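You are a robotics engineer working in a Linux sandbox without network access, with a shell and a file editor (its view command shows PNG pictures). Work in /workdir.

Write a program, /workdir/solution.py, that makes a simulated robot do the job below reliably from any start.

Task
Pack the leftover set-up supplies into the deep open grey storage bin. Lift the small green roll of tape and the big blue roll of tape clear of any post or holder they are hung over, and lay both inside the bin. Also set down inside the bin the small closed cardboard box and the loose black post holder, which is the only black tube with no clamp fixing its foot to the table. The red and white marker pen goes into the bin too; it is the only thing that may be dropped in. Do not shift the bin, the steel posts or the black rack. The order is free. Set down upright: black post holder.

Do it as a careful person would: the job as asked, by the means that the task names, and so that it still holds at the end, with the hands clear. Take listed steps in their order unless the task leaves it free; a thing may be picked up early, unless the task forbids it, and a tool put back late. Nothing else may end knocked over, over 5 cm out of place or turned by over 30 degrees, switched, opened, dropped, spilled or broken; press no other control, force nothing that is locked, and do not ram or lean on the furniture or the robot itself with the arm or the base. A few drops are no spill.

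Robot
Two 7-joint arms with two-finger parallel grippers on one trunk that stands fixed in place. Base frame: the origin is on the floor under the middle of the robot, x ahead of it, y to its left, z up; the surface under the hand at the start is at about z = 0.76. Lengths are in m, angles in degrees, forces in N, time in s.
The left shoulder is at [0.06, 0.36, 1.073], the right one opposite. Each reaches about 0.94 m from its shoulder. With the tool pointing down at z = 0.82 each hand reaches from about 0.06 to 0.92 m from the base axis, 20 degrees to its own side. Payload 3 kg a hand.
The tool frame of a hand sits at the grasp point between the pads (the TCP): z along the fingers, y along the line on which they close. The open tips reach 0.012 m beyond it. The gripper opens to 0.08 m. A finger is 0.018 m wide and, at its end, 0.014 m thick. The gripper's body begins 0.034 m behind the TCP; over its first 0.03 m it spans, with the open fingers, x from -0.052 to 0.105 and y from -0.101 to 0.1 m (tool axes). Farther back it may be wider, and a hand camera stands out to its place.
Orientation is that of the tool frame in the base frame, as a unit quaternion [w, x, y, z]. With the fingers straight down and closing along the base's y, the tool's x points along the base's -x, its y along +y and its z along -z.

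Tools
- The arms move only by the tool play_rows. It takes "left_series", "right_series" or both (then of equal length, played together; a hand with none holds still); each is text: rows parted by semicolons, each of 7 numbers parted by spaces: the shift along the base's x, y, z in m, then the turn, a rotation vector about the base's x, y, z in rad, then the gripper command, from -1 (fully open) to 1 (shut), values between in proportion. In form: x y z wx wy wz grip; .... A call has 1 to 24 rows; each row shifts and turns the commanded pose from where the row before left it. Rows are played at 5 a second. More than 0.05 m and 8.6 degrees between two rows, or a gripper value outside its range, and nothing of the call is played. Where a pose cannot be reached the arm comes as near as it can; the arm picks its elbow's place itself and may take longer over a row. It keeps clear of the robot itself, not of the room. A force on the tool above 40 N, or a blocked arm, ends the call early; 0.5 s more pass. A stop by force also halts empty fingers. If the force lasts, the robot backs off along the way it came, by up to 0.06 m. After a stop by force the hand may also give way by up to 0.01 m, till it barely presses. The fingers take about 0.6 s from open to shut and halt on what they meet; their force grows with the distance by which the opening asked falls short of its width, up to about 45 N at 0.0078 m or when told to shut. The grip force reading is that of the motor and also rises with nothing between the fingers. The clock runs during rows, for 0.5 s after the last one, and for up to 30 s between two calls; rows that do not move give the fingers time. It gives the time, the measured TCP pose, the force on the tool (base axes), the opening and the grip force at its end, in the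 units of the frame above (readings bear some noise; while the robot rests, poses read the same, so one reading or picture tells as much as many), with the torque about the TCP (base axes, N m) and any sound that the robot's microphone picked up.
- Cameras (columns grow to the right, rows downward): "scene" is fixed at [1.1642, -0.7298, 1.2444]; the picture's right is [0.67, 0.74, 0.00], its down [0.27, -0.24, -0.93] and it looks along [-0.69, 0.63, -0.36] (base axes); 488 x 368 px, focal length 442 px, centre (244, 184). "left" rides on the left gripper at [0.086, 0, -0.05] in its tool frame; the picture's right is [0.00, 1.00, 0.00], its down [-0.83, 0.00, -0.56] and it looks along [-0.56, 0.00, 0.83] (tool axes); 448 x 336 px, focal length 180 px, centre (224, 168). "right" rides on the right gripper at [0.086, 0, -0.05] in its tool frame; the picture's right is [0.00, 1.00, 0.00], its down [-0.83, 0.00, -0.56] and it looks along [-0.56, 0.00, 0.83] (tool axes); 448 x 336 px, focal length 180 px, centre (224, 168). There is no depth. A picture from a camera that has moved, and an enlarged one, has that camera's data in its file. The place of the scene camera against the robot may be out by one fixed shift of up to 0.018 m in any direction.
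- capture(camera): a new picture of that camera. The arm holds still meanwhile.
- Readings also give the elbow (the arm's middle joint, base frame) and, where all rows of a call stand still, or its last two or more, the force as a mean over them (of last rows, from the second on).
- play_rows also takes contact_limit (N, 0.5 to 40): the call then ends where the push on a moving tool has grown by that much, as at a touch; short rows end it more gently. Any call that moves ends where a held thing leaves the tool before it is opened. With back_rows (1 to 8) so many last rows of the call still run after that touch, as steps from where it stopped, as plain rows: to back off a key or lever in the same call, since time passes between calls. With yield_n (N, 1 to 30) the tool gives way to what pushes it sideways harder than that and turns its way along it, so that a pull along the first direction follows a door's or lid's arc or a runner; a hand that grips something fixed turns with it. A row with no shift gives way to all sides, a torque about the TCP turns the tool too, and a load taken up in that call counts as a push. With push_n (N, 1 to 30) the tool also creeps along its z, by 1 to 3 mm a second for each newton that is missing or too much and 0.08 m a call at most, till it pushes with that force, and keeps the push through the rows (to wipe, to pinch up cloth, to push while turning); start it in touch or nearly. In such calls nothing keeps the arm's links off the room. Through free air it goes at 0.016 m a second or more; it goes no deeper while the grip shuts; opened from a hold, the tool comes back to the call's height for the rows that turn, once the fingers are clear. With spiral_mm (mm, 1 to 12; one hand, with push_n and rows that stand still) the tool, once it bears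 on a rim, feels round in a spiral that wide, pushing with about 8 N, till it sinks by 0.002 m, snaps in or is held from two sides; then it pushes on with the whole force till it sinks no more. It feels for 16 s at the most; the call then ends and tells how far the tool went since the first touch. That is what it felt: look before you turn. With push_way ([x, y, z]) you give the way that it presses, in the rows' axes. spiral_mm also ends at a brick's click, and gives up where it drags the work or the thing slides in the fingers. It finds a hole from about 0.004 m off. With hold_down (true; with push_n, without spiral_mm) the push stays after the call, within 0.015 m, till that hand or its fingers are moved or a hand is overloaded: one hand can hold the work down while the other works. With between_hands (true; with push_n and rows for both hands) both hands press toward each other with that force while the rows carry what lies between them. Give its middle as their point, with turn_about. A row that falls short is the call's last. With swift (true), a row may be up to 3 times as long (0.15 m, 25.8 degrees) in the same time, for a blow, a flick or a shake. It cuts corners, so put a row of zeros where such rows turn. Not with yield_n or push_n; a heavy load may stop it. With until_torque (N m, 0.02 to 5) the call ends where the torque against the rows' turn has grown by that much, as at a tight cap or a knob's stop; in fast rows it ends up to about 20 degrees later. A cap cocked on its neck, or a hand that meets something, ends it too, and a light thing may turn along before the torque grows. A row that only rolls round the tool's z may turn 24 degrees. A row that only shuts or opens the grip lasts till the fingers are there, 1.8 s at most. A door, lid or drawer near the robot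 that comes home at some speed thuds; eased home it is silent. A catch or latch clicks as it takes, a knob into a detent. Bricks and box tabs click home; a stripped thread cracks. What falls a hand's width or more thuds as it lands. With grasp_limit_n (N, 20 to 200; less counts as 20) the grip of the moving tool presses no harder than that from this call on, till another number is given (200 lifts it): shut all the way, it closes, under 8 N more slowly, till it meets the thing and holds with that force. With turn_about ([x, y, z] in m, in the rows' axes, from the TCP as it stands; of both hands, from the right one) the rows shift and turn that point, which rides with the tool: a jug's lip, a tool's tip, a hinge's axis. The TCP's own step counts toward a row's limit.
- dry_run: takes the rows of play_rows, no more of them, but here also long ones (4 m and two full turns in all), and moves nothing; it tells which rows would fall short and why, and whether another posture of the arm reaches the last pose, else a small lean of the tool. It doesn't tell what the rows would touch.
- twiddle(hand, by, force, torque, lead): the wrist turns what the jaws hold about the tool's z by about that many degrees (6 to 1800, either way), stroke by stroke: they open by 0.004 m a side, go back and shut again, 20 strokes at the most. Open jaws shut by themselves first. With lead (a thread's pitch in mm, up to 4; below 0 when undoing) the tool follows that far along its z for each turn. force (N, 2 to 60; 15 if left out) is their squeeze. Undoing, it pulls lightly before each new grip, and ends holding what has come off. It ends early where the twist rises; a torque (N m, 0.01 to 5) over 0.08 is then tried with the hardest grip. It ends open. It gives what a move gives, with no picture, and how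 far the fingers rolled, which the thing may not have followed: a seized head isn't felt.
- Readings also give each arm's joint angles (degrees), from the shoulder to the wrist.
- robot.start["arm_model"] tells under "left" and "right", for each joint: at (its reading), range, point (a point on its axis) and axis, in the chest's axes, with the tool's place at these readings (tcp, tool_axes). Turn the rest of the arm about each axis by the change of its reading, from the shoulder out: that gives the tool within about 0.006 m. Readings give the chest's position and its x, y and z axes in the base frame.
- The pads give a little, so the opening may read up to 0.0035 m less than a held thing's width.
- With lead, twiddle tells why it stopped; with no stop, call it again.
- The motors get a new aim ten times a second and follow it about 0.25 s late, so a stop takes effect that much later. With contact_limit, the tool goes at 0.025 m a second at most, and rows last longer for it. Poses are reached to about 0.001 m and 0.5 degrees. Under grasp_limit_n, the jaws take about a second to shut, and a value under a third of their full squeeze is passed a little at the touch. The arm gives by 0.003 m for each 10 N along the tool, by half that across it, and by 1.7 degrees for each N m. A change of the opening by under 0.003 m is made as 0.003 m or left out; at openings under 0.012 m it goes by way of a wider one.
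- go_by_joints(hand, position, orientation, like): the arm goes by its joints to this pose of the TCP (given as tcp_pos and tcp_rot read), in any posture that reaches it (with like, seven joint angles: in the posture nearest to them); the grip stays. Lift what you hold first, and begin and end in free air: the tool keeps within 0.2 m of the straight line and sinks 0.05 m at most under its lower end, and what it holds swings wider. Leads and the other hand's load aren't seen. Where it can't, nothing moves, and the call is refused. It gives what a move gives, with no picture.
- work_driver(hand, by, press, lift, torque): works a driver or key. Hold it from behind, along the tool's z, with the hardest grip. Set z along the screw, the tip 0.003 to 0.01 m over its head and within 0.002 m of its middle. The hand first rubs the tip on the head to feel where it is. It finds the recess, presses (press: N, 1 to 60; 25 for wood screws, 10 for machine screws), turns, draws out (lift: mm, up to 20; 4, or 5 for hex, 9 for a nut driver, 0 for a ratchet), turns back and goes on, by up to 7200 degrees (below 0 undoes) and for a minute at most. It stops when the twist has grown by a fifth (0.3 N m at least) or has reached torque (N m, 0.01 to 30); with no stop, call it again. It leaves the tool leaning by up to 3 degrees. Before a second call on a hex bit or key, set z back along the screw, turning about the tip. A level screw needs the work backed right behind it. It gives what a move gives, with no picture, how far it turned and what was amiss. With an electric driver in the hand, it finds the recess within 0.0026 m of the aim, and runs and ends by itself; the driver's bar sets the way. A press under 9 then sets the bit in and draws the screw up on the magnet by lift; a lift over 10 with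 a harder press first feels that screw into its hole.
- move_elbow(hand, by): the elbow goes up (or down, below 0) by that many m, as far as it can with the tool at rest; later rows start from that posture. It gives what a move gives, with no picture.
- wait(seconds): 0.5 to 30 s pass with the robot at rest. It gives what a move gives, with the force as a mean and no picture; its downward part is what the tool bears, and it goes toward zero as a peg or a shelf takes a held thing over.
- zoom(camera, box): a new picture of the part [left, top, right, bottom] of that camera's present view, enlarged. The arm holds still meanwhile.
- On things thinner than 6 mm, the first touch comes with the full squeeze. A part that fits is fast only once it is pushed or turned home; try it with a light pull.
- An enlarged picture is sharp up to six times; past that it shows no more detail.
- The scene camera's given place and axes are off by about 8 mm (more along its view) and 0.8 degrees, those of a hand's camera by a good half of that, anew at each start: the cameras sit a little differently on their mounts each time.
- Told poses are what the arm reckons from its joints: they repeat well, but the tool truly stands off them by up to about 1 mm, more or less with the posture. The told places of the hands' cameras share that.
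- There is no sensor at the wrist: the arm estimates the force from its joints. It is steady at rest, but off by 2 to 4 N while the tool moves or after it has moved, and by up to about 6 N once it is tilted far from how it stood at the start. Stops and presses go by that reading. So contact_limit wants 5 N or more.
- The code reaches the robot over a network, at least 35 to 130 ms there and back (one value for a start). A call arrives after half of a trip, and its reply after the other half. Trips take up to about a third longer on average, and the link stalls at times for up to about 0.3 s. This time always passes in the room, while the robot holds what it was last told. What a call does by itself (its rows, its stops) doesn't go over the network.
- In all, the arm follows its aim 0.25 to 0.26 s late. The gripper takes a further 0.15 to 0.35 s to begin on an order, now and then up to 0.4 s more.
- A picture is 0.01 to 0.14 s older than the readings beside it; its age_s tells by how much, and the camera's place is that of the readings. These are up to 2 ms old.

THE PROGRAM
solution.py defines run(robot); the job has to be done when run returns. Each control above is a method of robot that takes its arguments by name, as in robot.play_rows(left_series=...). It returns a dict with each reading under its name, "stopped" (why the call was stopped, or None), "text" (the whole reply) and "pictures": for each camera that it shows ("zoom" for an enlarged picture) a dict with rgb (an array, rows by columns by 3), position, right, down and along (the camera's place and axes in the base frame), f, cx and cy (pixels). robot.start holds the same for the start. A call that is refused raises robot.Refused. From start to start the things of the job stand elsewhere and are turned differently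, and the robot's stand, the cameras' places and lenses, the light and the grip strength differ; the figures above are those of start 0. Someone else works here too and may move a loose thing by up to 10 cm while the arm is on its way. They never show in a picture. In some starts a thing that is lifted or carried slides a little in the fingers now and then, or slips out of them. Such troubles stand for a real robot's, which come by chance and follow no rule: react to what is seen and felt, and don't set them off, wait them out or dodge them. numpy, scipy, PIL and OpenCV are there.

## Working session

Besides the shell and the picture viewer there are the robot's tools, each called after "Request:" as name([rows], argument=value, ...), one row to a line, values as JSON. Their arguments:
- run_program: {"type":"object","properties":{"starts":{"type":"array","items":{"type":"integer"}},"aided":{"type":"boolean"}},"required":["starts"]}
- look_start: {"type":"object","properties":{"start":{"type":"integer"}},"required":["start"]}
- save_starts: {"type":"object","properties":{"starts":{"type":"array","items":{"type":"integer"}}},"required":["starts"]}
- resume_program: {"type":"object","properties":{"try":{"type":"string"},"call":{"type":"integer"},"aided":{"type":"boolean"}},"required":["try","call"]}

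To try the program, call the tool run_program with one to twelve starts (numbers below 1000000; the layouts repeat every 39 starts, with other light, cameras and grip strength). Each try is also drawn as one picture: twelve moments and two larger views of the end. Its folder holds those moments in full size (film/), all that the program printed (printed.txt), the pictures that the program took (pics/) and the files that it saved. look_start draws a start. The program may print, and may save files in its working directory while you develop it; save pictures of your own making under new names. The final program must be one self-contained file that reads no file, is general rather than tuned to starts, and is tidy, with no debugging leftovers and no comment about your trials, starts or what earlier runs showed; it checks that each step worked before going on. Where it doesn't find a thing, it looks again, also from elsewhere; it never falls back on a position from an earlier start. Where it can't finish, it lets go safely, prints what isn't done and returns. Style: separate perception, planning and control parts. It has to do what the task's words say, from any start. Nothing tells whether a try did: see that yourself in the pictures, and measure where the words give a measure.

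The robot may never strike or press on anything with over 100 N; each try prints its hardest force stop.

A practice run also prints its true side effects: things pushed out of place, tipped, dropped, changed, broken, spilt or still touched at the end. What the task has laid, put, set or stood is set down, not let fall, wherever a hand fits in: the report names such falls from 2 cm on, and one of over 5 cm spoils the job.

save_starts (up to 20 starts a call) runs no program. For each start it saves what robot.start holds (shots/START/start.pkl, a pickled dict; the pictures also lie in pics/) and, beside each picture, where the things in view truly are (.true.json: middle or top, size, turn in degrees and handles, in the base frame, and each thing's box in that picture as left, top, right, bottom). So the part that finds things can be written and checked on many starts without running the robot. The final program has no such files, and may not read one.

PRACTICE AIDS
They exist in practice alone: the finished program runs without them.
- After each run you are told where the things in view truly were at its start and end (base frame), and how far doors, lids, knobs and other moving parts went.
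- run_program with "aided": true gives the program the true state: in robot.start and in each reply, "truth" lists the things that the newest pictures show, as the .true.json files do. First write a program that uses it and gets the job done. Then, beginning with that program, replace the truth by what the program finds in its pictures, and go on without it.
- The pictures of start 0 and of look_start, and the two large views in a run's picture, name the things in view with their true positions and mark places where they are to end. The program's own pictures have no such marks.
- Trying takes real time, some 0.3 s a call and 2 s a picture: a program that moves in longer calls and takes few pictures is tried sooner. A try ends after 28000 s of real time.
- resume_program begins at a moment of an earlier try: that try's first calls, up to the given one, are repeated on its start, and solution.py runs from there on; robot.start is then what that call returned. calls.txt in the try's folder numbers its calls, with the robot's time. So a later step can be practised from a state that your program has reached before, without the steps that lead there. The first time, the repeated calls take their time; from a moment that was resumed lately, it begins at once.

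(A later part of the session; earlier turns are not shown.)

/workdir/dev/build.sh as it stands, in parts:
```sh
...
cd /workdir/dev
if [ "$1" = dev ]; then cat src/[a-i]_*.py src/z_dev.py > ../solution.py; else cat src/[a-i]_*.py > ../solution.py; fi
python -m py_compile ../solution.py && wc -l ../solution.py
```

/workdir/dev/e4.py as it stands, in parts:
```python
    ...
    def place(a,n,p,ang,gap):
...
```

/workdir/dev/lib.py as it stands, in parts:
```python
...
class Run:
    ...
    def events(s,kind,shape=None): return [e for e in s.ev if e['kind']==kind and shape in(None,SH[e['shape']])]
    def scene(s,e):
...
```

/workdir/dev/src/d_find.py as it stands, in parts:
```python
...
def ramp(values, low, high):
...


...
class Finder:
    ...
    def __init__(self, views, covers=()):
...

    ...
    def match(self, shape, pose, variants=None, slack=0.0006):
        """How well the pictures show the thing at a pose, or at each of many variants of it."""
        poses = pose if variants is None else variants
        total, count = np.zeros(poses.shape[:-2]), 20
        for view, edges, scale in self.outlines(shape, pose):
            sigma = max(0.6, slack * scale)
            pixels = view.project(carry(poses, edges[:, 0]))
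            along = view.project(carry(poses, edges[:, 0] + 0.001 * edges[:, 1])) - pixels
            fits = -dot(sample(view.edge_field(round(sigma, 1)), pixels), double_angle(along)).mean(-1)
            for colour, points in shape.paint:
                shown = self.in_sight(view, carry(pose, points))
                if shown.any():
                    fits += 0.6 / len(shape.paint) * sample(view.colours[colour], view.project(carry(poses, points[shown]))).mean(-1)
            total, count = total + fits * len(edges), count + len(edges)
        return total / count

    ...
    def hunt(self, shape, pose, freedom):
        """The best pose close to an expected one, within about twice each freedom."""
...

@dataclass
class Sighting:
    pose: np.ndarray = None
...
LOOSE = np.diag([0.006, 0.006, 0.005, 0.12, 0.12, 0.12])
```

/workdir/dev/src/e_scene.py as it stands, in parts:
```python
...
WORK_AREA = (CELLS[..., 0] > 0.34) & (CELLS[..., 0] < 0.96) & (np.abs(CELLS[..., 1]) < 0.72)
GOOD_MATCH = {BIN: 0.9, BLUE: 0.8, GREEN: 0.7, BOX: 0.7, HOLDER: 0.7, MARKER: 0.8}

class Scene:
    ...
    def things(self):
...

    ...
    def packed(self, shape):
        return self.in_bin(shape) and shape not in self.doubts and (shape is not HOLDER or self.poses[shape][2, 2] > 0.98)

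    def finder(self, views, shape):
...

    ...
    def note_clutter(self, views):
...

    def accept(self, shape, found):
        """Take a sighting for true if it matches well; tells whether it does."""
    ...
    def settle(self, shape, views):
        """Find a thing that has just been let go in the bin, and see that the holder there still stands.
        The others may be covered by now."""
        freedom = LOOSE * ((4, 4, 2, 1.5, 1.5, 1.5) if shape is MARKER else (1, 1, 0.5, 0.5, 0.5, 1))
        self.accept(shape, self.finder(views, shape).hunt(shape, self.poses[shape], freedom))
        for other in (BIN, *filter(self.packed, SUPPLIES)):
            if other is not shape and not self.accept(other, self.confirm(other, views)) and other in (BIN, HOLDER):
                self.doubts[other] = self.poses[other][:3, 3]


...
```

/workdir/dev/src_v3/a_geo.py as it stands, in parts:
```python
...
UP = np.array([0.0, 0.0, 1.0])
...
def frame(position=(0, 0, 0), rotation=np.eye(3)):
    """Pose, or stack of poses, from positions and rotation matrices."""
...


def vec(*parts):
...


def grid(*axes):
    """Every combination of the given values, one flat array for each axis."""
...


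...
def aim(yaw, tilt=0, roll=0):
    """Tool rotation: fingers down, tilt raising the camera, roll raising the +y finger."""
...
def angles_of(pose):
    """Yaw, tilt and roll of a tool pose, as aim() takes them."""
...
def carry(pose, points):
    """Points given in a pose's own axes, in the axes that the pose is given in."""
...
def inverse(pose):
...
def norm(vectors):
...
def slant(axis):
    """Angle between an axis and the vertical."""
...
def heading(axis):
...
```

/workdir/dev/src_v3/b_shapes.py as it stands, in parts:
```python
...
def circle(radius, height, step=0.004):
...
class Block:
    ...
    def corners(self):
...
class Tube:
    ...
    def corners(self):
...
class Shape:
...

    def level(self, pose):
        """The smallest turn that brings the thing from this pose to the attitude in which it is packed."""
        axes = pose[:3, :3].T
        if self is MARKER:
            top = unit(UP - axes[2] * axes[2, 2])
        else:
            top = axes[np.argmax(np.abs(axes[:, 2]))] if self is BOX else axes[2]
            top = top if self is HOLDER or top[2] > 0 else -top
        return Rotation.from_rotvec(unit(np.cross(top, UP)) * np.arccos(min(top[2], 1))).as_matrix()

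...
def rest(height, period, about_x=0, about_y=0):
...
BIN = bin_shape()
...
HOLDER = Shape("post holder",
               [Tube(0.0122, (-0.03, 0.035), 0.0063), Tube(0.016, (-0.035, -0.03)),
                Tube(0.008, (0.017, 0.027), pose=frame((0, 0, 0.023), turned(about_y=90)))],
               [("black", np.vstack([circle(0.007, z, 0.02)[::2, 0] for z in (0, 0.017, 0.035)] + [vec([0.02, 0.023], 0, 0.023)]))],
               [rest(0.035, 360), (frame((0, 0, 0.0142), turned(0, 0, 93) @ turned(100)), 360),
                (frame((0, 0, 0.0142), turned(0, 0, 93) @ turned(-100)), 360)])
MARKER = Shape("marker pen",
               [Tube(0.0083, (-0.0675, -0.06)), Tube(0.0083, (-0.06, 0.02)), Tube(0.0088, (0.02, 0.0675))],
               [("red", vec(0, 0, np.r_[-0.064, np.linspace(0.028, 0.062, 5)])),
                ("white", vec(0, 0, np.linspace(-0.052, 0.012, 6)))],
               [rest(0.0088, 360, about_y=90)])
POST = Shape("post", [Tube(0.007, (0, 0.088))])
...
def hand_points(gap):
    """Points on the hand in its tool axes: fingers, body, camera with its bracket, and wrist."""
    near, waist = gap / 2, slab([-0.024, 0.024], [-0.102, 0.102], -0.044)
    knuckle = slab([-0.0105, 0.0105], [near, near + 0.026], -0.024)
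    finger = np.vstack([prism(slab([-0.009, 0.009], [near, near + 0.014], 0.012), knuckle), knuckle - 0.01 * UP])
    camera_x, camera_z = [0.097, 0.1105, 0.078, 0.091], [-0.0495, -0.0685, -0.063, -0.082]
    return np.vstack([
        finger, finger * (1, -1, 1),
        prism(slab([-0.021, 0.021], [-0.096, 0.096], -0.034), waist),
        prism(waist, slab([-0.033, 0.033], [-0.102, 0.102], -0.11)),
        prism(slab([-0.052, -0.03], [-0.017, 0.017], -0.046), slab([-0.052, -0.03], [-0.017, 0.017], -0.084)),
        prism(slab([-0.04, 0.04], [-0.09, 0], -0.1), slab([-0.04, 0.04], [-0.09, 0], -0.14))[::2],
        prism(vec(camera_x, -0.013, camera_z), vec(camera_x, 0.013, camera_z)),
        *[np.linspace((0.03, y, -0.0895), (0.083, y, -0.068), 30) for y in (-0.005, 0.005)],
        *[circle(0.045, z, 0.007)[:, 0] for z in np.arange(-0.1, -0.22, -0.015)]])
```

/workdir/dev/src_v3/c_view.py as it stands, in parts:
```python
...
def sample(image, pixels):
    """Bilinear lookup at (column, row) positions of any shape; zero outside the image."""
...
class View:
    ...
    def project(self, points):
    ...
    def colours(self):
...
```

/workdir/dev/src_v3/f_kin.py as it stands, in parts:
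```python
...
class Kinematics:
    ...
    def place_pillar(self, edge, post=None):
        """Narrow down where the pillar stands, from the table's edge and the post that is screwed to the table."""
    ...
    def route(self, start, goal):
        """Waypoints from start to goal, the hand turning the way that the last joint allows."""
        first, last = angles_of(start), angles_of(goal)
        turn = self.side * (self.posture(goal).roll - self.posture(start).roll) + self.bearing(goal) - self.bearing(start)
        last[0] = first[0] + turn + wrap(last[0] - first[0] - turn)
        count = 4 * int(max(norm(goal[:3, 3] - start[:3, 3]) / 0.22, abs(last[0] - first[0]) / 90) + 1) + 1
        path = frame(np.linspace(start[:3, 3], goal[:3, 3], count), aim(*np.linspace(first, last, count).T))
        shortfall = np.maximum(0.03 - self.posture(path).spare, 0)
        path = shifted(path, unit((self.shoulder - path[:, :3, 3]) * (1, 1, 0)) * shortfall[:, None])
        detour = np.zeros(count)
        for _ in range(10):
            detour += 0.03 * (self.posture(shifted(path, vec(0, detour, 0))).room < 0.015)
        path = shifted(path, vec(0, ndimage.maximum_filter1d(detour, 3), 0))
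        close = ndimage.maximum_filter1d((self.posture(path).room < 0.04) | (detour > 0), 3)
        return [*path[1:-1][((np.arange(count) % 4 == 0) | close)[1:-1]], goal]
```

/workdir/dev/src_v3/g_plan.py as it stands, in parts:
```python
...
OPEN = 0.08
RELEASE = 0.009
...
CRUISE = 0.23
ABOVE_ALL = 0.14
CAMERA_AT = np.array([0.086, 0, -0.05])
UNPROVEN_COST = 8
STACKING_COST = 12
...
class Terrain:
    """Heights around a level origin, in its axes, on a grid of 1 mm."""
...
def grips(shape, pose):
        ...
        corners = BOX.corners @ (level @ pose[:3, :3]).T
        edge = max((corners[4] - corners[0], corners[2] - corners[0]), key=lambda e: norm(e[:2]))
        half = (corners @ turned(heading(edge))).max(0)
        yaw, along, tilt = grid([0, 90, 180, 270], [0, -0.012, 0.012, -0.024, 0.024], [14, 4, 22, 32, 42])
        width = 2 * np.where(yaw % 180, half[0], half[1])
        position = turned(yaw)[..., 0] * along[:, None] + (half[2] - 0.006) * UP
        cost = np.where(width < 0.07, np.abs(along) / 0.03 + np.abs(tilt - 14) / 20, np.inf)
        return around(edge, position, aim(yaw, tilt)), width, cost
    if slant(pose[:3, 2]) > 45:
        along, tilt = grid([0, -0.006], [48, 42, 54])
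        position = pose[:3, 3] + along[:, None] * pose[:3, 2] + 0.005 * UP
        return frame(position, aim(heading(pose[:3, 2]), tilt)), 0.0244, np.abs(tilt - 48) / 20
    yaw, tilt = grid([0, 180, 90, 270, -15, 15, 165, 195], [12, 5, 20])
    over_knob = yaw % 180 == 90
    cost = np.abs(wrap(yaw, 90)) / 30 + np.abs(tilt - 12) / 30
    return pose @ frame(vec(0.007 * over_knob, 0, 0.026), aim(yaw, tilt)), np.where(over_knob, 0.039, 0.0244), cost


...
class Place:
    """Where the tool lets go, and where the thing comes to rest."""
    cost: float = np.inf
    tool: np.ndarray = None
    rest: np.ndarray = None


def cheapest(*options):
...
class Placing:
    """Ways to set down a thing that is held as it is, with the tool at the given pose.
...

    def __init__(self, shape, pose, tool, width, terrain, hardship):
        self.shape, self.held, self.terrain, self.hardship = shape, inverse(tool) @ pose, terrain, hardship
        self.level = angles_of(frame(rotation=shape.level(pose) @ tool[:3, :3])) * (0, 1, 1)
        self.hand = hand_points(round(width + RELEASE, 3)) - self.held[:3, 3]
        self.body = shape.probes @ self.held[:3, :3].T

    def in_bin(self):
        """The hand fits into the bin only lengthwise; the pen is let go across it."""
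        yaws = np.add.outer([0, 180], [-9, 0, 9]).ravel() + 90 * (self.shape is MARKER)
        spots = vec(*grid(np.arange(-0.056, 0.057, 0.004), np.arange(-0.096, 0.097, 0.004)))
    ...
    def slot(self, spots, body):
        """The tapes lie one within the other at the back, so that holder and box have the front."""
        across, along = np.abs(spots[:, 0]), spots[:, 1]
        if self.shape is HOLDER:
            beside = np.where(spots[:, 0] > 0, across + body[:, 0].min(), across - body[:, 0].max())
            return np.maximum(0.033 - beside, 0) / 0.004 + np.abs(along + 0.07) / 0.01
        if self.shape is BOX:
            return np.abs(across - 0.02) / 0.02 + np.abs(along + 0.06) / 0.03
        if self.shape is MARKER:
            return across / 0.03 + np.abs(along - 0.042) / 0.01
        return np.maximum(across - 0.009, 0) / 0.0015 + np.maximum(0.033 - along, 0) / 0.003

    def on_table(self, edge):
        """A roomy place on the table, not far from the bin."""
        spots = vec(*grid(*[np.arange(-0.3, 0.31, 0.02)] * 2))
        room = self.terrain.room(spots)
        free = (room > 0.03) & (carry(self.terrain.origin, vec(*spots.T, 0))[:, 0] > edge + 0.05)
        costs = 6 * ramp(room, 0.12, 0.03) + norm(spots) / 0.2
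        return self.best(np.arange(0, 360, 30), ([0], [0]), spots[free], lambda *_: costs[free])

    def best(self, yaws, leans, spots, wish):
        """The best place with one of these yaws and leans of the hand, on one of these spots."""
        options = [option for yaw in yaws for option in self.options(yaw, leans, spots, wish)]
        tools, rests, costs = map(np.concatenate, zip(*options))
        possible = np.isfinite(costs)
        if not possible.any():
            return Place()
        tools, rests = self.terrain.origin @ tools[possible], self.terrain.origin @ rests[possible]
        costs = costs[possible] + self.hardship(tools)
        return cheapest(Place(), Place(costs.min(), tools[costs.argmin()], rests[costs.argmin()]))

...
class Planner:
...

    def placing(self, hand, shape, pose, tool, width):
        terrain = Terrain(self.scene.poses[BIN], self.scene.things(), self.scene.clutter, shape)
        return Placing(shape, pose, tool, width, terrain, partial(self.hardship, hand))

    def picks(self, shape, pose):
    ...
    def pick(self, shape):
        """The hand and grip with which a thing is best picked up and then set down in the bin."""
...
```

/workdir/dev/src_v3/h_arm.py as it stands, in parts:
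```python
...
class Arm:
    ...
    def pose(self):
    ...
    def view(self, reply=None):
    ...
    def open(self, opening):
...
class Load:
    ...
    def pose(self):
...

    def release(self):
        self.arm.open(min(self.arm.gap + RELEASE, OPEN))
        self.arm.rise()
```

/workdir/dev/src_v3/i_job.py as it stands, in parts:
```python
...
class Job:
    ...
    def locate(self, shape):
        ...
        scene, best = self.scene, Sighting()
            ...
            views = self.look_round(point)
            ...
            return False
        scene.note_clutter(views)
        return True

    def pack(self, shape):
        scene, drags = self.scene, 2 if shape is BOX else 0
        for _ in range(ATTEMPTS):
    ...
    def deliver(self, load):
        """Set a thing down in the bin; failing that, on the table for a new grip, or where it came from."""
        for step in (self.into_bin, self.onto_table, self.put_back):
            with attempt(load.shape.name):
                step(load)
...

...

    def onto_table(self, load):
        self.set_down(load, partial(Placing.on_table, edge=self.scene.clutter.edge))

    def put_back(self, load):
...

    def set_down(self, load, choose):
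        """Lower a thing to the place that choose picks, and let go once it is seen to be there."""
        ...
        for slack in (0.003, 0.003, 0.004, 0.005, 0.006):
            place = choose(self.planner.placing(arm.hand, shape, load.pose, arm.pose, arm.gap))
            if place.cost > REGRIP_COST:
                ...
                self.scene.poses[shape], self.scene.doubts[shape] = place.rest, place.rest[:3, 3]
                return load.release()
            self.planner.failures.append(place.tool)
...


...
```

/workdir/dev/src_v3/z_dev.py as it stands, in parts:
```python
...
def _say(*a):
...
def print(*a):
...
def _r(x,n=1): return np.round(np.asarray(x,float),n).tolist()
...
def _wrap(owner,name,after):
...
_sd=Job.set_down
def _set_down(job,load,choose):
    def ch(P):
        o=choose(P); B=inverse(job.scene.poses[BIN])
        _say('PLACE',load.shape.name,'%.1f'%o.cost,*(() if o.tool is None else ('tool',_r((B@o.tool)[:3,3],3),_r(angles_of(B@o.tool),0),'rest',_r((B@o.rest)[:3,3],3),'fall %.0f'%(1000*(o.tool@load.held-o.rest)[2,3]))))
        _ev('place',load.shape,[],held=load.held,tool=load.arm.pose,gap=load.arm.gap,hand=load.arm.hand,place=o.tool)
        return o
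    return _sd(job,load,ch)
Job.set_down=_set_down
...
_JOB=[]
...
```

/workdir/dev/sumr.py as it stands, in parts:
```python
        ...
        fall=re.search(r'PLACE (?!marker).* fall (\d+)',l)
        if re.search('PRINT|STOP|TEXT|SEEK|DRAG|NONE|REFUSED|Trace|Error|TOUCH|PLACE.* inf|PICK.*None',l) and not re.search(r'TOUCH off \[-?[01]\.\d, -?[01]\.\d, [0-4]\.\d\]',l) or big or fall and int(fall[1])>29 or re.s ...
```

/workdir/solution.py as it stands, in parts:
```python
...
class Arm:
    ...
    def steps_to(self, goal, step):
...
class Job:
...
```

```bash
cd /workdir/runs; grep -H "confirm green.* \[[0-9]*\] 0.[56]" 01[5-7]_*/log.txt | cut -c1-140; grep -H "confirm box.* \[[0-9]*\] 0.[5-8]" 01[5-7]_*/log.txt | cut -c1-140;  grep -H "confirm blue.* \[[0-9]*\] 0.[0-8]" 01[5-7]_*/log.txt | cut -c1-140
```

```text
015_start3/log.txt:[541 978s 194c]    confirm green tape [119] 0.59 err [347.6, 623.8, 12.7]  tilt 19/0
015_start3/log.txt:[556 1005s 196c]    confirm green tape [123] 0.60 err [347.3, 624.0, 11.6]  tilt 18/0
015_start3/log.txt:[572 1034s 198c]    confirm green tape [127] 0.58 err [347.7, 623.6, 11.9]  tilt 18/0
015_start3/log.txt:[588 1062s 199c]    confirm green tape [131] 0.60 err [346.8, 623.4, 11.2]  tilt 20/0
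015_start3/log.txt:[604 1090s 201c]    confirm green tape [135] 0.67 err [347.2, 625.3, 11.5]  tilt 15/0
015_start3/log.txt:[620 1118s 203c]    confirm green tape [139] 0.59 err [347.2, 623.5, 12.3]  tilt 17/0
017_start103/log.txt:[318 531s  92c]    confirm box [57] 0.88 err [-0.3, 1.0, 0.0] yaw -0.1 tilt 0/0
017_start79/log.txt:[255 454s 111c]    confirm box [57] 0.73 err [0.6, 0.3, 0.0] yaw 0.2 tilt 0/0
017_start93/log.txt:[253 490s 119c]    confirm box [60] 0.87 err [-0.0, 0.4, 0.0] yaw -0.4 tilt 0/0
017_start103/log.txt:[200 340s  68c]    confirm blue tape [39] 0.21 err [92.5, 13.8, 0.5]  tilt 0/0
017_start105/log.txt:[157 278s  67c]    confirm blue tape [39] 0.05 err [-42.1, -53.4, 0.5]  tilt 0/0
017_start79/log.txt:[169 303s  84c]    confirm blue tape [39] 0.06 err [53.9, -26.0, 0.5]  tilt 0/0
017_start93/log.txt:[185 365s  95c]    confirm blue tape [45] 0.75 err [0.5, 0.5, -11.5]  tilt 0/13
```

```bash
cd /workdir/dev; python - <<'E'
def sub(f,a,b,n=1):
    s=open(f).read(); assert s.count(a)>=1,(f,a); open(f,'w').write(s.replace(a,b,n))
B='src/b_shapes.py'; D='src/d_find.py'; E='src/e_scene.py'; F='src/f_kin.py'; G='src/g_plan.py'; H='src/h_arm.py'; I='src/i_job.py'
# shade under the hand
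sub(D,'''                if shown.any():
                    fits += 0.6 / len(shape.paint) * sample(view.colours[colour], view.project(carry(poses, points[shown]))).mean(-1)
''','''                if view.focal / scale < 0.16 and colour in ("card", "white"):
                    colour = "solid"  # so close, it lies in the hand's shadow
                if shown.any():
                    alike = sample(view.colours[colour], view.project(carry(poses, points[shown])))
                    fits += 0.6 / len(shape.paint) * alike.mean(-1)
''')
# lying holder
sub(B,'''    def level(self, pose):
        """The smallest turn that brings the thing from this pose to the attitude in which it is packed."""
        axes = pose[:3, :3].T
        if self is MARKER:
''','''    def level(self, pose, lying=False):
        """The smallest turn that brings the thing from this pose to the attitude in which it is packed,
        or else onto its side."""
        axes = pose[:3, :3].T
        if lying or self is MARKER:
''')
sub(G,'''    if slant(pose[:3, 2]) > 45:
        along, tilt = grid([0, -0.006], [48, 42, 54])
        position = pose[:3, 3] + along[:, None] * pose[:3, 2] + 0.005 * UP
        return frame(position, aim(heading(pose[:3, 2]), tilt)), 0.0244, np.abs(tilt - 48) / 20
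''','''    if pose[2, 2] < UPRIGHT:
        return fallen_holder_grips(pose)
''')
sub(G,'''@dataclass
class Pick:''','''def fallen_holder_grips(pose):
    """Grips all along it. Only those from near its top end can stand it up without the hand meeting the table."""
    axis = pose[:3, 2]
    yaw, along, tilt = grid([0, 90, 180, 270], [0, -0.012, 0.012, 0.024], [-33, -27, -12, 5, 20, 33, 46, 52])
    tools = frame(pose[:3, 3] + along[:, None] * axis + 0.005 * UP, aim(heading(axis) + yaw, tilt))
    x, y, z = np.moveaxis(carry(inverse(tools) @ pose, HOLDER.skin), -1, 0)
    between = (np.abs(x) < 0.01) & (z < 0.012)
    low, high = y.min(1, where=between, initial=1), y.max(1, where=between, initial=-1)
    tools, width = tools @ frame(vec(0, (low + high) / 2, 0)), high - low
    stands = carry(inverse(pose) @ tools, hand_points(OPEN))[..., 2].min(1) > HOLDER.corners[:, 2].min() + 0.002
    cost = np.abs(along) / 0.02 + 40 * np.abs(width - 0.0244) + np.where(stands, 0, 6 + np.abs(tilt) / 30)
    return tools, width, np.where((width > 0.02) & (width < 0.073), cost, np.inf)


@dataclass
class Pick:''')
sub(G,'''    """Where the tool lets go, and where the thing comes to rest."""
    cost: float = np.inf
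    tool: np.ndarray = None
    rest: np.ndarray = None
''','''    """Where the tool lets go, where the thing comes to rest, and how wide the fingers open."""
    cost: float = np.inf
    tool: np.ndarray = None
    rest: np.ndarray = None
    opening: float = OPEN
''')
sub(G,'''    def __init__(self, shape, pose, tool, width, terrain, hardship):
        self.shape, self.held, self.terrain, self.hardship = shape, inverse(tool) @ pose, terrain, hardship
        self.level = angles_of(frame(rotation=shape.level(pose) @ tool[:3, :3])) * (0, 1, 1)
        self.hand = hand_points(round(width + RELEASE, 3)) - self.held[:3, 3]
        self.body = shape.probes @ self.held[:3, :3].T

    def in_bin(self):
        """The hand fits into the bin only lengthwise; the pen is let go across it."""
''','''    def __init__(self, shape, pose, tool, width, terrain, hardship, lying=False):
        self.shape, self.held, self.terrain, self.hardship = shape, inverse(tool) @ pose, terrain, hardship
        self.level = angles_of(frame(rotation=shape.level(pose, lying) @ tool[:3, :3])) * (0, 1, 1)
        self.standing = shape is HOLDER and not lying
        under_knob = self.standing and inverse(self.held)[2, 3] < 0.015
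        self.opening = OPEN if under_knob else min(width + RELEASE, OPEN)
        self.hand = hand_points(round(self.opening, 3)) - self.held[:3, 3]
        self.body = shape.probes @ self.held[:3, :3].T

    def in_bin(self):
        """The hand fits into the bin only lengthwise; the pen is let go across it."""
        if not -25 < self.level[1] < 60 or abs(self.level[2]) > 45:
            return Place()
''')
sub(G,'''        """A roomy place on the table, not far from the bin."""
        spots = vec(*grid(*[np.arange(-0.3, 0.31, 0.02)] * 2))
        room = self.terrain.room(spots)
        free = (room > 0.03) & (carry(self.terrain.origin, vec(*spots.T, 0))[:, 0] > edge + 0.05)
        costs = 6 * ramp(room, 0.12, 0.03) + norm(spots) / 0.2
''','''        """A roomy place on the table, not far from the bin."""
        spots = vec(*grid(*[np.arange(-0.3, 0.31, 0.02)] * 2))
        room = self.terrain.room(spots)
        free = (room > 0.03) & (carry(self.terrain.origin, vec(*spots.T, 0))[:, 0] > edge + 0.05)
        costs = 8 * ramp(room, 0.15, 0.03) + norm(spots) / 0.2
''')
sub(G,'''        return cheapest(Place(), Place(costs.min(), tools[costs.argmin()], rests[costs.argmin()]))''',
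'''        return cheapest(Place(), Place(costs.min(), tools[costs.argmin()], rests[costs.argmin()], self.opening))''')
sub(G,'''        if self.shape is HOLDER:
            return np.where(drop < 0.002, 0, np.inf)''','''        if self.standing:
            return np.where(drop < 0.002, 0, np.inf)''')
sub(G,'''    def placing(self, hand, shape, pose, tool, width):
        terrain = Terrain(self.scene.poses[BIN], self.scene.things(), self.scene.clutter, shape)
        return Placing(shape, pose, tool, width, terrain, partial(self.hardship, hand))
''','''    def placing(self, hand, shape, pose, tool, width, lying=False):
        """A holder is laid down only where it can be taken again from near its top end."""
        def hardship(tools):
            cost = self.hardship(hand, tools)
            if lying:
                poses = tools @ inverse(tool) @ pose
                cost += np.minimum(*[self.hardship(hand, frame(poses[:, :3, 3], aim(heading(poses[:, :3, 2]) + yaw, tilt)))
                                     for yaw, tilt in ((0, 52), (180, -33))])
            return cost

        terrain = Terrain(self.scene.poses[BIN], self.scene.things(), self.scene.clutter, shape)
        return Placing(shape, pose, tool, width, terrain, hardship, lying)
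''')
sub(E,"self.poses[shape][2, 2] > 0.98)","self.poses[shape][2, 2] > UPRIGHT)")
sub(E,"GOOD_MATCH = {","UPRIGHT = 0.98\nGOOD_MATCH = {")
sub(E,'''        """Find a thing that has just been let go in the bin, and see that the holder there still stands.
        The others may be covered by now."""
        freedom = LOOSE * ((4, 4, 2, 1.5, 1.5, 1.5) if shape is MARKER else (1, 1, 0.5, 0.5, 0.5, 1))
        self.accept(shape, self.finder(views, shape).hunt(shape, self.poses[shape], freedom))
        for other''','''        """Find a thing that has just been let go in the bin."""
        freedom = LOOSE * ((4, 4, 2, 1.5, 1.5, 1.5) if shape is MARKER else (1, 1, 0.5, 0.5, 0.5, 1))
        self.accept(shape, self.finder(views, shape).hunt(shape, self.poses[shape], freedom))
        self.review(shape, views)

    def review(self, shape, views):
        """See that a thing has not upset the holder on its way into the bin. The others may be covered by now."""
        for other''')
sub(F,"abs(last[0] - first[0]) / 90) + 1) + 1","*np.abs(last - first) / (90, 45, 45)) + 1) + 1")
sub(H,'''    def release(self):
        self.arm.open(min(self.arm.gap + RELEASE, OPEN))''','''    def release(self, opening=None):
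        self.arm.open(opening or min(self.arm.gap + RELEASE, OPEN))''')
sub(I,'''        scene.note_clutter(views)
        return True
''','''        scene.note_clutter(views)
        if scene.in_bin(shape) and shape is not BIN:
            scene.review(shape, views)
        return True
''')
sub(I,'''        for step in (self.into_bin, self.onto_table, self.put_back):
''','''        onto_side = [partial(self.onto_table, lying=True)] * (load.shape is HOLDER)
        for step in (self.into_bin, self.onto_table, *onto_side, self.put_back):
''')
sub(I,'''    def onto_table(self, load):
        self.set_down(load, partial(Placing.on_table, edge=self.scene.clutter.edge))
''','''    def onto_table(self, load, lying=False):
        self.set_down(load, partial(Placing.on_table, edge=self.scene.clutter.edge), lying)
''')
sub(I,"def set_down(self, load, choose):","def set_down(self, load, choose, lying=False):")
sub(I,"load.pose, arm.pose, arm.gap))","load.pose, arm.pose, arm.gap, lying))")
sub(I,"return load.release()","return load.release(place.opening)")
Z='src/z_dev.py'
sub(Z,"def _set_down(job,load,choose):","def _set_down(job,load,choose,lying=False):")
sub(Z,"return _sd(job,load,ch)","return _sd(job,load,ch,lying)")
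sub(Z,"_say('PLACE',load.shape.name,","_say('PLACE'+' lying'*lying+' table'*(choose is not Placing.in_bin),load.shape.name,")
E
cat > q5.py <<'E'
from lib import *
R=Run('017_start93')
for e in R.events('pick',HOLDER)[1:4]:
    S=R.scene(e); S.clutter.edge=0.41
    for k in R.K.values(): k.place_pillar(.41,S.poses.get(POST))
    P=Planner(S,R.K); t0=time.time(); pose=S.poses[HOLDER]
    pk=P.pick(HOLDER); print('pick',pk.hand,round(pk.cost,1),pk.cramped,pk.width,pk.tool is not None and angles_of(pk.tool).round(),'%.0fs'%(time.time()-t0))
    if pk.hand:
        for ly in (False,True):
            pl=P.placing(pk.hand,HOLDER,pose,pk.tool,pk.width,ly).on_table(.41)
            print('  ',ly,round(pl.cost,1),pl.tool is not None and (pl.tool[:3,3].round(3),angles_of(pl.tool).round(),pl.opening),'%.0fs'%(time.time()-t0))
E
python q5.py; cat z_slip.py
```

```text
pick right 26.8 False 0.040473428000193185 [111. -12.   0.] 5s
   False 4.5 (array([ 0.599, -0.431,  0.059]), array([86., 82., -0.]), np.float64(0.049473428000193186)) 5s
   True 4.5 (array([ 0.567, -0.418,  0.021]), array([56., -8.,  0.]), np.float64(0.049473428000193186)) 5s
pick right 25.0 False 0.024437314569136025 [111. -27.   0.] 5s
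   False 1.4 (array([0.488, 0.114, 0.035]), array([175.,  68.,   0.]), 0.08) 5s
   True 1.4 (array([0.493, 0.114, 0.021]), array([175., -22.,   0.]), np.float64(0.033437314569136026)) 6s
pick left 26.2 False 0.040229702669150186 [-74.  46.   0.] 6s
   False 1.4 (array([0.498, 0.106, 0.046]), array([175., -51.,   0.]), 0.08) 6s
   True 1.4 (array([0.486, 0.102, 0.021]), array([-155.,   39.,    0.]), np.float64(0.04922970266915019)) 6s


def run(robot):
    job=Job(robot); arm=job.use('left'); out=[]
    def true(name):
        r=robot.capture(camera='left')
        for t in r['truth']:
            if t['name']==name and 'centre' in t: return np.array(t['centre'])-TABLE,t['tilt']
        r=robot.capture(camera='scene')
        for t in r['truth']:
            if t['name']==name and 'centre' in t: return np.array(t['centre'])-TABLE,t['tilt']
    h,_=true('tall post holder'); tool=frame(h*(1,1,0)+(-0.0055,0,0.05),aim(0,12))
    with attempt('h'):
        arm.open(0.045); arm.travel(at_height(tool,CRUISE)); arm.move(at_height(tool,0.1)); arm.feel(tool); arm.shut(200); arm.move(at_height(tool,0.09),0.01)
        arm.move(shifted(arm.pose,(-0.06,0.17,0)),0.02); arm.feel(at_height(arm.pose,0.05))
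    arm.open(0.04); arm.rise()
    for k in range(12):
        o=''
        depth=[0.012,0.003][k%2]
        c,tl=true('masking tape')
        tool=frame(c*(1,1,0)+(0,-0.047,0.0125+depth),aim(0,14))
        with attempt('x'):
            arm.open(0.036); arm.travel(at_height(tool,CRUISE)); arm.move(at_height(tool,0.1)); arm.feel(tool); arm.shut(200)
            t0=arm.reading['time_s']; o='%d depth %.3f gap %.4f F %.0f:'%(k,depth,arm.gap,arm.reading['left_gripper_force']); rel0=c-arm.pose[:3,3]
            ok=arm.feel(shifted(tool,0.045*UP),10)
            for j in range(5):
                if not ok: break
                c2,tl=true('masking tape'); o+=' [%.0fs dz %.1f tilt %s]'%(arm.reading['time_s']-t0,1000*(c2-arm.pose[:3,3]-rel0)[2],tl)
                ok=arm.move(shifted(tool,(0.045+0.03*(j%2==0))*UP),0.002) is None
            o+=' ok' if ok else ' LOST at %.1fs'%(arm.reading['time_s']-t0)
            if ok: arm.feel(tool)
        if arm.reading['stopped'] and 'left the' in arm.reading['stopped'] and 'LOST' not in o: o+=' LOST at %.1fs'%(arm.reading['time_s']-t0)
        print(o)
        arm.open(0.03); arm.rise()
```

```bash
cd /workdir/dev; python - <<'E'
def sub(f,a,b,n=1):
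    s=open(f).read(); assert s.count(a)>=1,(f,a); open(f,'w').write(s.replace(a,b,n))
B='src/b_shapes.py'; G='src/g_plan.py'
sub(B,"        *[circle(0.045, z, 0.007)[:, 0] for z in np.arange(-0.1, -0.22, -0.015)]])",
"        *[circle(0.045 if z > -0.18 else 0.06, z, 0.007)[:, 0] for z in np.arange(-0.1, -0.27, -0.015)]])")
sub(G,'''    cost = np.abs(along) / 0.02 + 40 * np.abs(width - 0.0244) + np.where(stands, 0, 6 + np.abs(tilt) / 30)
''','''    lean = np.degrees(np.arccos(-tools[:, :3, 2] @ axis))
    cost = np.where(stands & (lean < STEEPEST - 5), lean / 30, 8 + np.abs(tilt) / 30)
    cost += np.abs(along) / 0.02 + 40 * np.abs(width - 0.0244)
''')
sub(G,"ABOVE_ALL = 0.14\n","ABOVE_ALL = 0.14\nSTEEPEST = 72\n")
sub(G,'''        """A roomy place on the table, not far from the bin."""
''','''        """A roomy place on the table, not far from the bin."""
        if norm(self.level) > STEEPEST:
            return Place()
''')
E
cat > z_drop.py <<'E'


# ---- forced drops (dev) ----
import zlib as _zl
_PLAN=[]; _ACT=[None]
_wrap(Load,'__init__',lambda o,l,arm,s,p:_ACT.__setitem__(0,l))
_play=Arm.play; _hop=Arm.hop
def _due(arm,phase):
    return _PLAN and _ACT[0] is not None and _ACT[0].arm is arm and arm.opening==0 and _PLAN[0][:2]==(_ACT[0].shape,phase)
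def _drop(arm,steps,frac):
    k=int(frac*len(steps)); gap=arm.gap
    if k: _play(arm,steps[:k])
    _say('FORCED DROP',_PLAN[0][0].name,_PLAN[0][1],'at',_r(_ACT[0].pose[:3,3],3),'bin',_r((inverse(_JOB[0].scene.poses[BIN])@_ACT[0].pose)[:2,3],3)); _PLAN.pop(0)
    arm.opening=min(gap+0.012,OPEN); _play(arm,np.r_[steps[k:k+1],np.zeros((2,6))]); _play(arm,np.array([[0,0,max(0,min(.05,.15-arm.pose[2,3])),0,0,0]])); arm.opening=0; _play(arm,np.zeros((4,6)))
    arm.reading=dict(arm.reading,stopped='forced: the held thing left the tool'); return False
def _p(arm,steps,**o):
    dz=steps[:,2].sum()
    for phase,ok in (('lift',dz>.06 and o),('rise',dz>.035 and not o),('down',dz<-.05 and o)):
        if ok and _due(arm,phase): return _drop(arm,steps,_PLAN[0][2])
    return _play(arm,steps,**o)
def _h(arm,goal,joints):
    if _due(arm,'travel'):
        d=norm((goal-arm.pose)[:2,3]); left=_PLAN[0][2]
        if d>left: return _drop(arm,arm.steps_to(goal,0.02),left/d)
        _PLAN[0]=(*_PLAN[0][:2],left-d)
    return _hop(arm,goal,joints)
Arm.play=_p; Arm.hop=_h
_pl=Planner.placing
_run=run
def run(robot):
    rng=np.random.default_rng(_zl.crc32(robot.start['pictures']['scene']['rgb'].tobytes()))
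    for shape,phases in DROPS:
        ph=phases[rng.integers(len(phases))]
        _PLAN.append((shape,ph,rng.uniform(.02,.2) if ph=='travel' else rng.uniform(0,.8) if ph=='down' else rng.uniform(.1,1)))
    if ONLY:
        pack=Job.pack; Job.pack=lambda job,s:s in ONLY and pack(job,s)
    _run(robot)
E
cat > buildx.sh <<'E'
#!/bin/sh
# buildx.sh "DROPS=...;ONLY=..."
cd /workdir/dev
cat src/[a-i]_*.py src/z_dev.py z_drop.py > ../solution.py; echo "$1" >> ../solution.py
python -m py_compile ../solution.py && wc -l ../solution.py
E
chmod +x buildx.sh; sed -i "s/'PRINT|STOP/'FORCED|PICK post|PLACE lying|PLACE table|PRINT|STOP/" sumr.py; ./buildx.sh "DROPS=[(HOLDER,['lift','rise','travel'])]; ONLY=[HOLDER]"; python q5.py
```

```text
1825 ../solution.py
pick right 33.2 False 0.024247689036611262 [111.   5.   0.] 5s
   False inf False 5s
   True 4.5 (array([ 0.574, -0.394,  0.021]), array([-94.,   9.,   0.]), np.float64(0.03324768903661126)) 5s
pick left 27.0 False 0.038476547671008825 [-69.  52.   0.] 6s
   False 1.4 (array([0.498, 0.107, 0.035]), array([175., -43.,   0.]), 0.08) 7s
   True 1.4 (array([0.496, 0.108, 0.021]), array([-155.,   47.,   -0.]), np.float64(0.047476547671008826)) 7s
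pick left 27.9 False 0.040229702669150186 [-74.  46.   0.] 6s
   False 1.4 (array([0.498, 0.106, 0.046]), array([175., -51.,   0.]), 0.08) 6s
   True 1.4 (array([0.486, 0.102, 0.021]), array([-155.,   39.,    0.]), np.float64(0.04922970266915019)) 6s
```

```bash
cd /workdir/dev; python - <<'E'
def sub(f,a,b,n=1):
    s=open(f).read(); assert s.count(a)>=1,(f,a); open(f,'w').write(s.replace(a,b,n))
G='src/g_plan.py'
sub(G,'''    between = (np.abs(x) < 0.01) & (z < 0.012)
    low, high = y.min(1, where=between, initial=1), y.max(1, where=between, initial=-1)
    tools, width = tools @ frame(vec(0, (low + high) / 2, 0)), high - low
''','''    between = np.array([(np.abs(x) < 0.009 + slack) & (z < 0.012 + slack) for slack in (-0.002, 0.002)])
    low, high = np.where(between, y, 1).min(-1), np.where(between, y, -1).max(-1)
    tools, (width, widest) = tools @ frame(vec(0, (low[0] + high[0]) / 2, 0)), high - low
''')
sub(G,"np.where((width > 0.02) & (width < 0.073), cost, np.inf)","np.where((width > 0.02) & (widest < np.minimum(width + 0.003, 0.073)), cost, np.inf)")
sub(G,"[0, -0.012, 0.012, 0.024], [-33","[0, -0.006, -0.012, 0.012, 0.024], [-33")
E
./buildx.sh "DROPS=[(HOLDER,['lift','rise','travel'])]; ONLY=[HOLDER]"; python q5.py
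```

```text
1825 ../solution.py
pick right 33.2 False 0.024247689036611262 [111.   5.   0.] 5s
   False inf False 5s
   True 4.5 (array([ 0.574, -0.394,  0.021]), array([-94.,   9.,   0.]), np.float64(0.03324768903661126)) 5s
pick left 26.9 False 0.03713094747081891 [-69.  52.   0.] 7s
   False 1.4 (array([0.498, 0.108, 0.035]), array([175., -43.,   0.]), 0.08) 7s
   True 1.4 (array([0.496, 0.109, 0.021]), array([-155.,   47.,   -0.]), np.float64(0.04613094747081891)) 7s
pick right 27.4 False 0.024316976723264896 [106. -33.   0.] 7s
   False 1.4 (array([0.488, 0.114, 0.028]), array([175.,  64.,  -0.]), 0.08) 7s
   True 1.4 (array([0.487, 0.114, 0.021]), array([175., -26.,   0.]), np.float64(0.0333169767232649)) 7s
```

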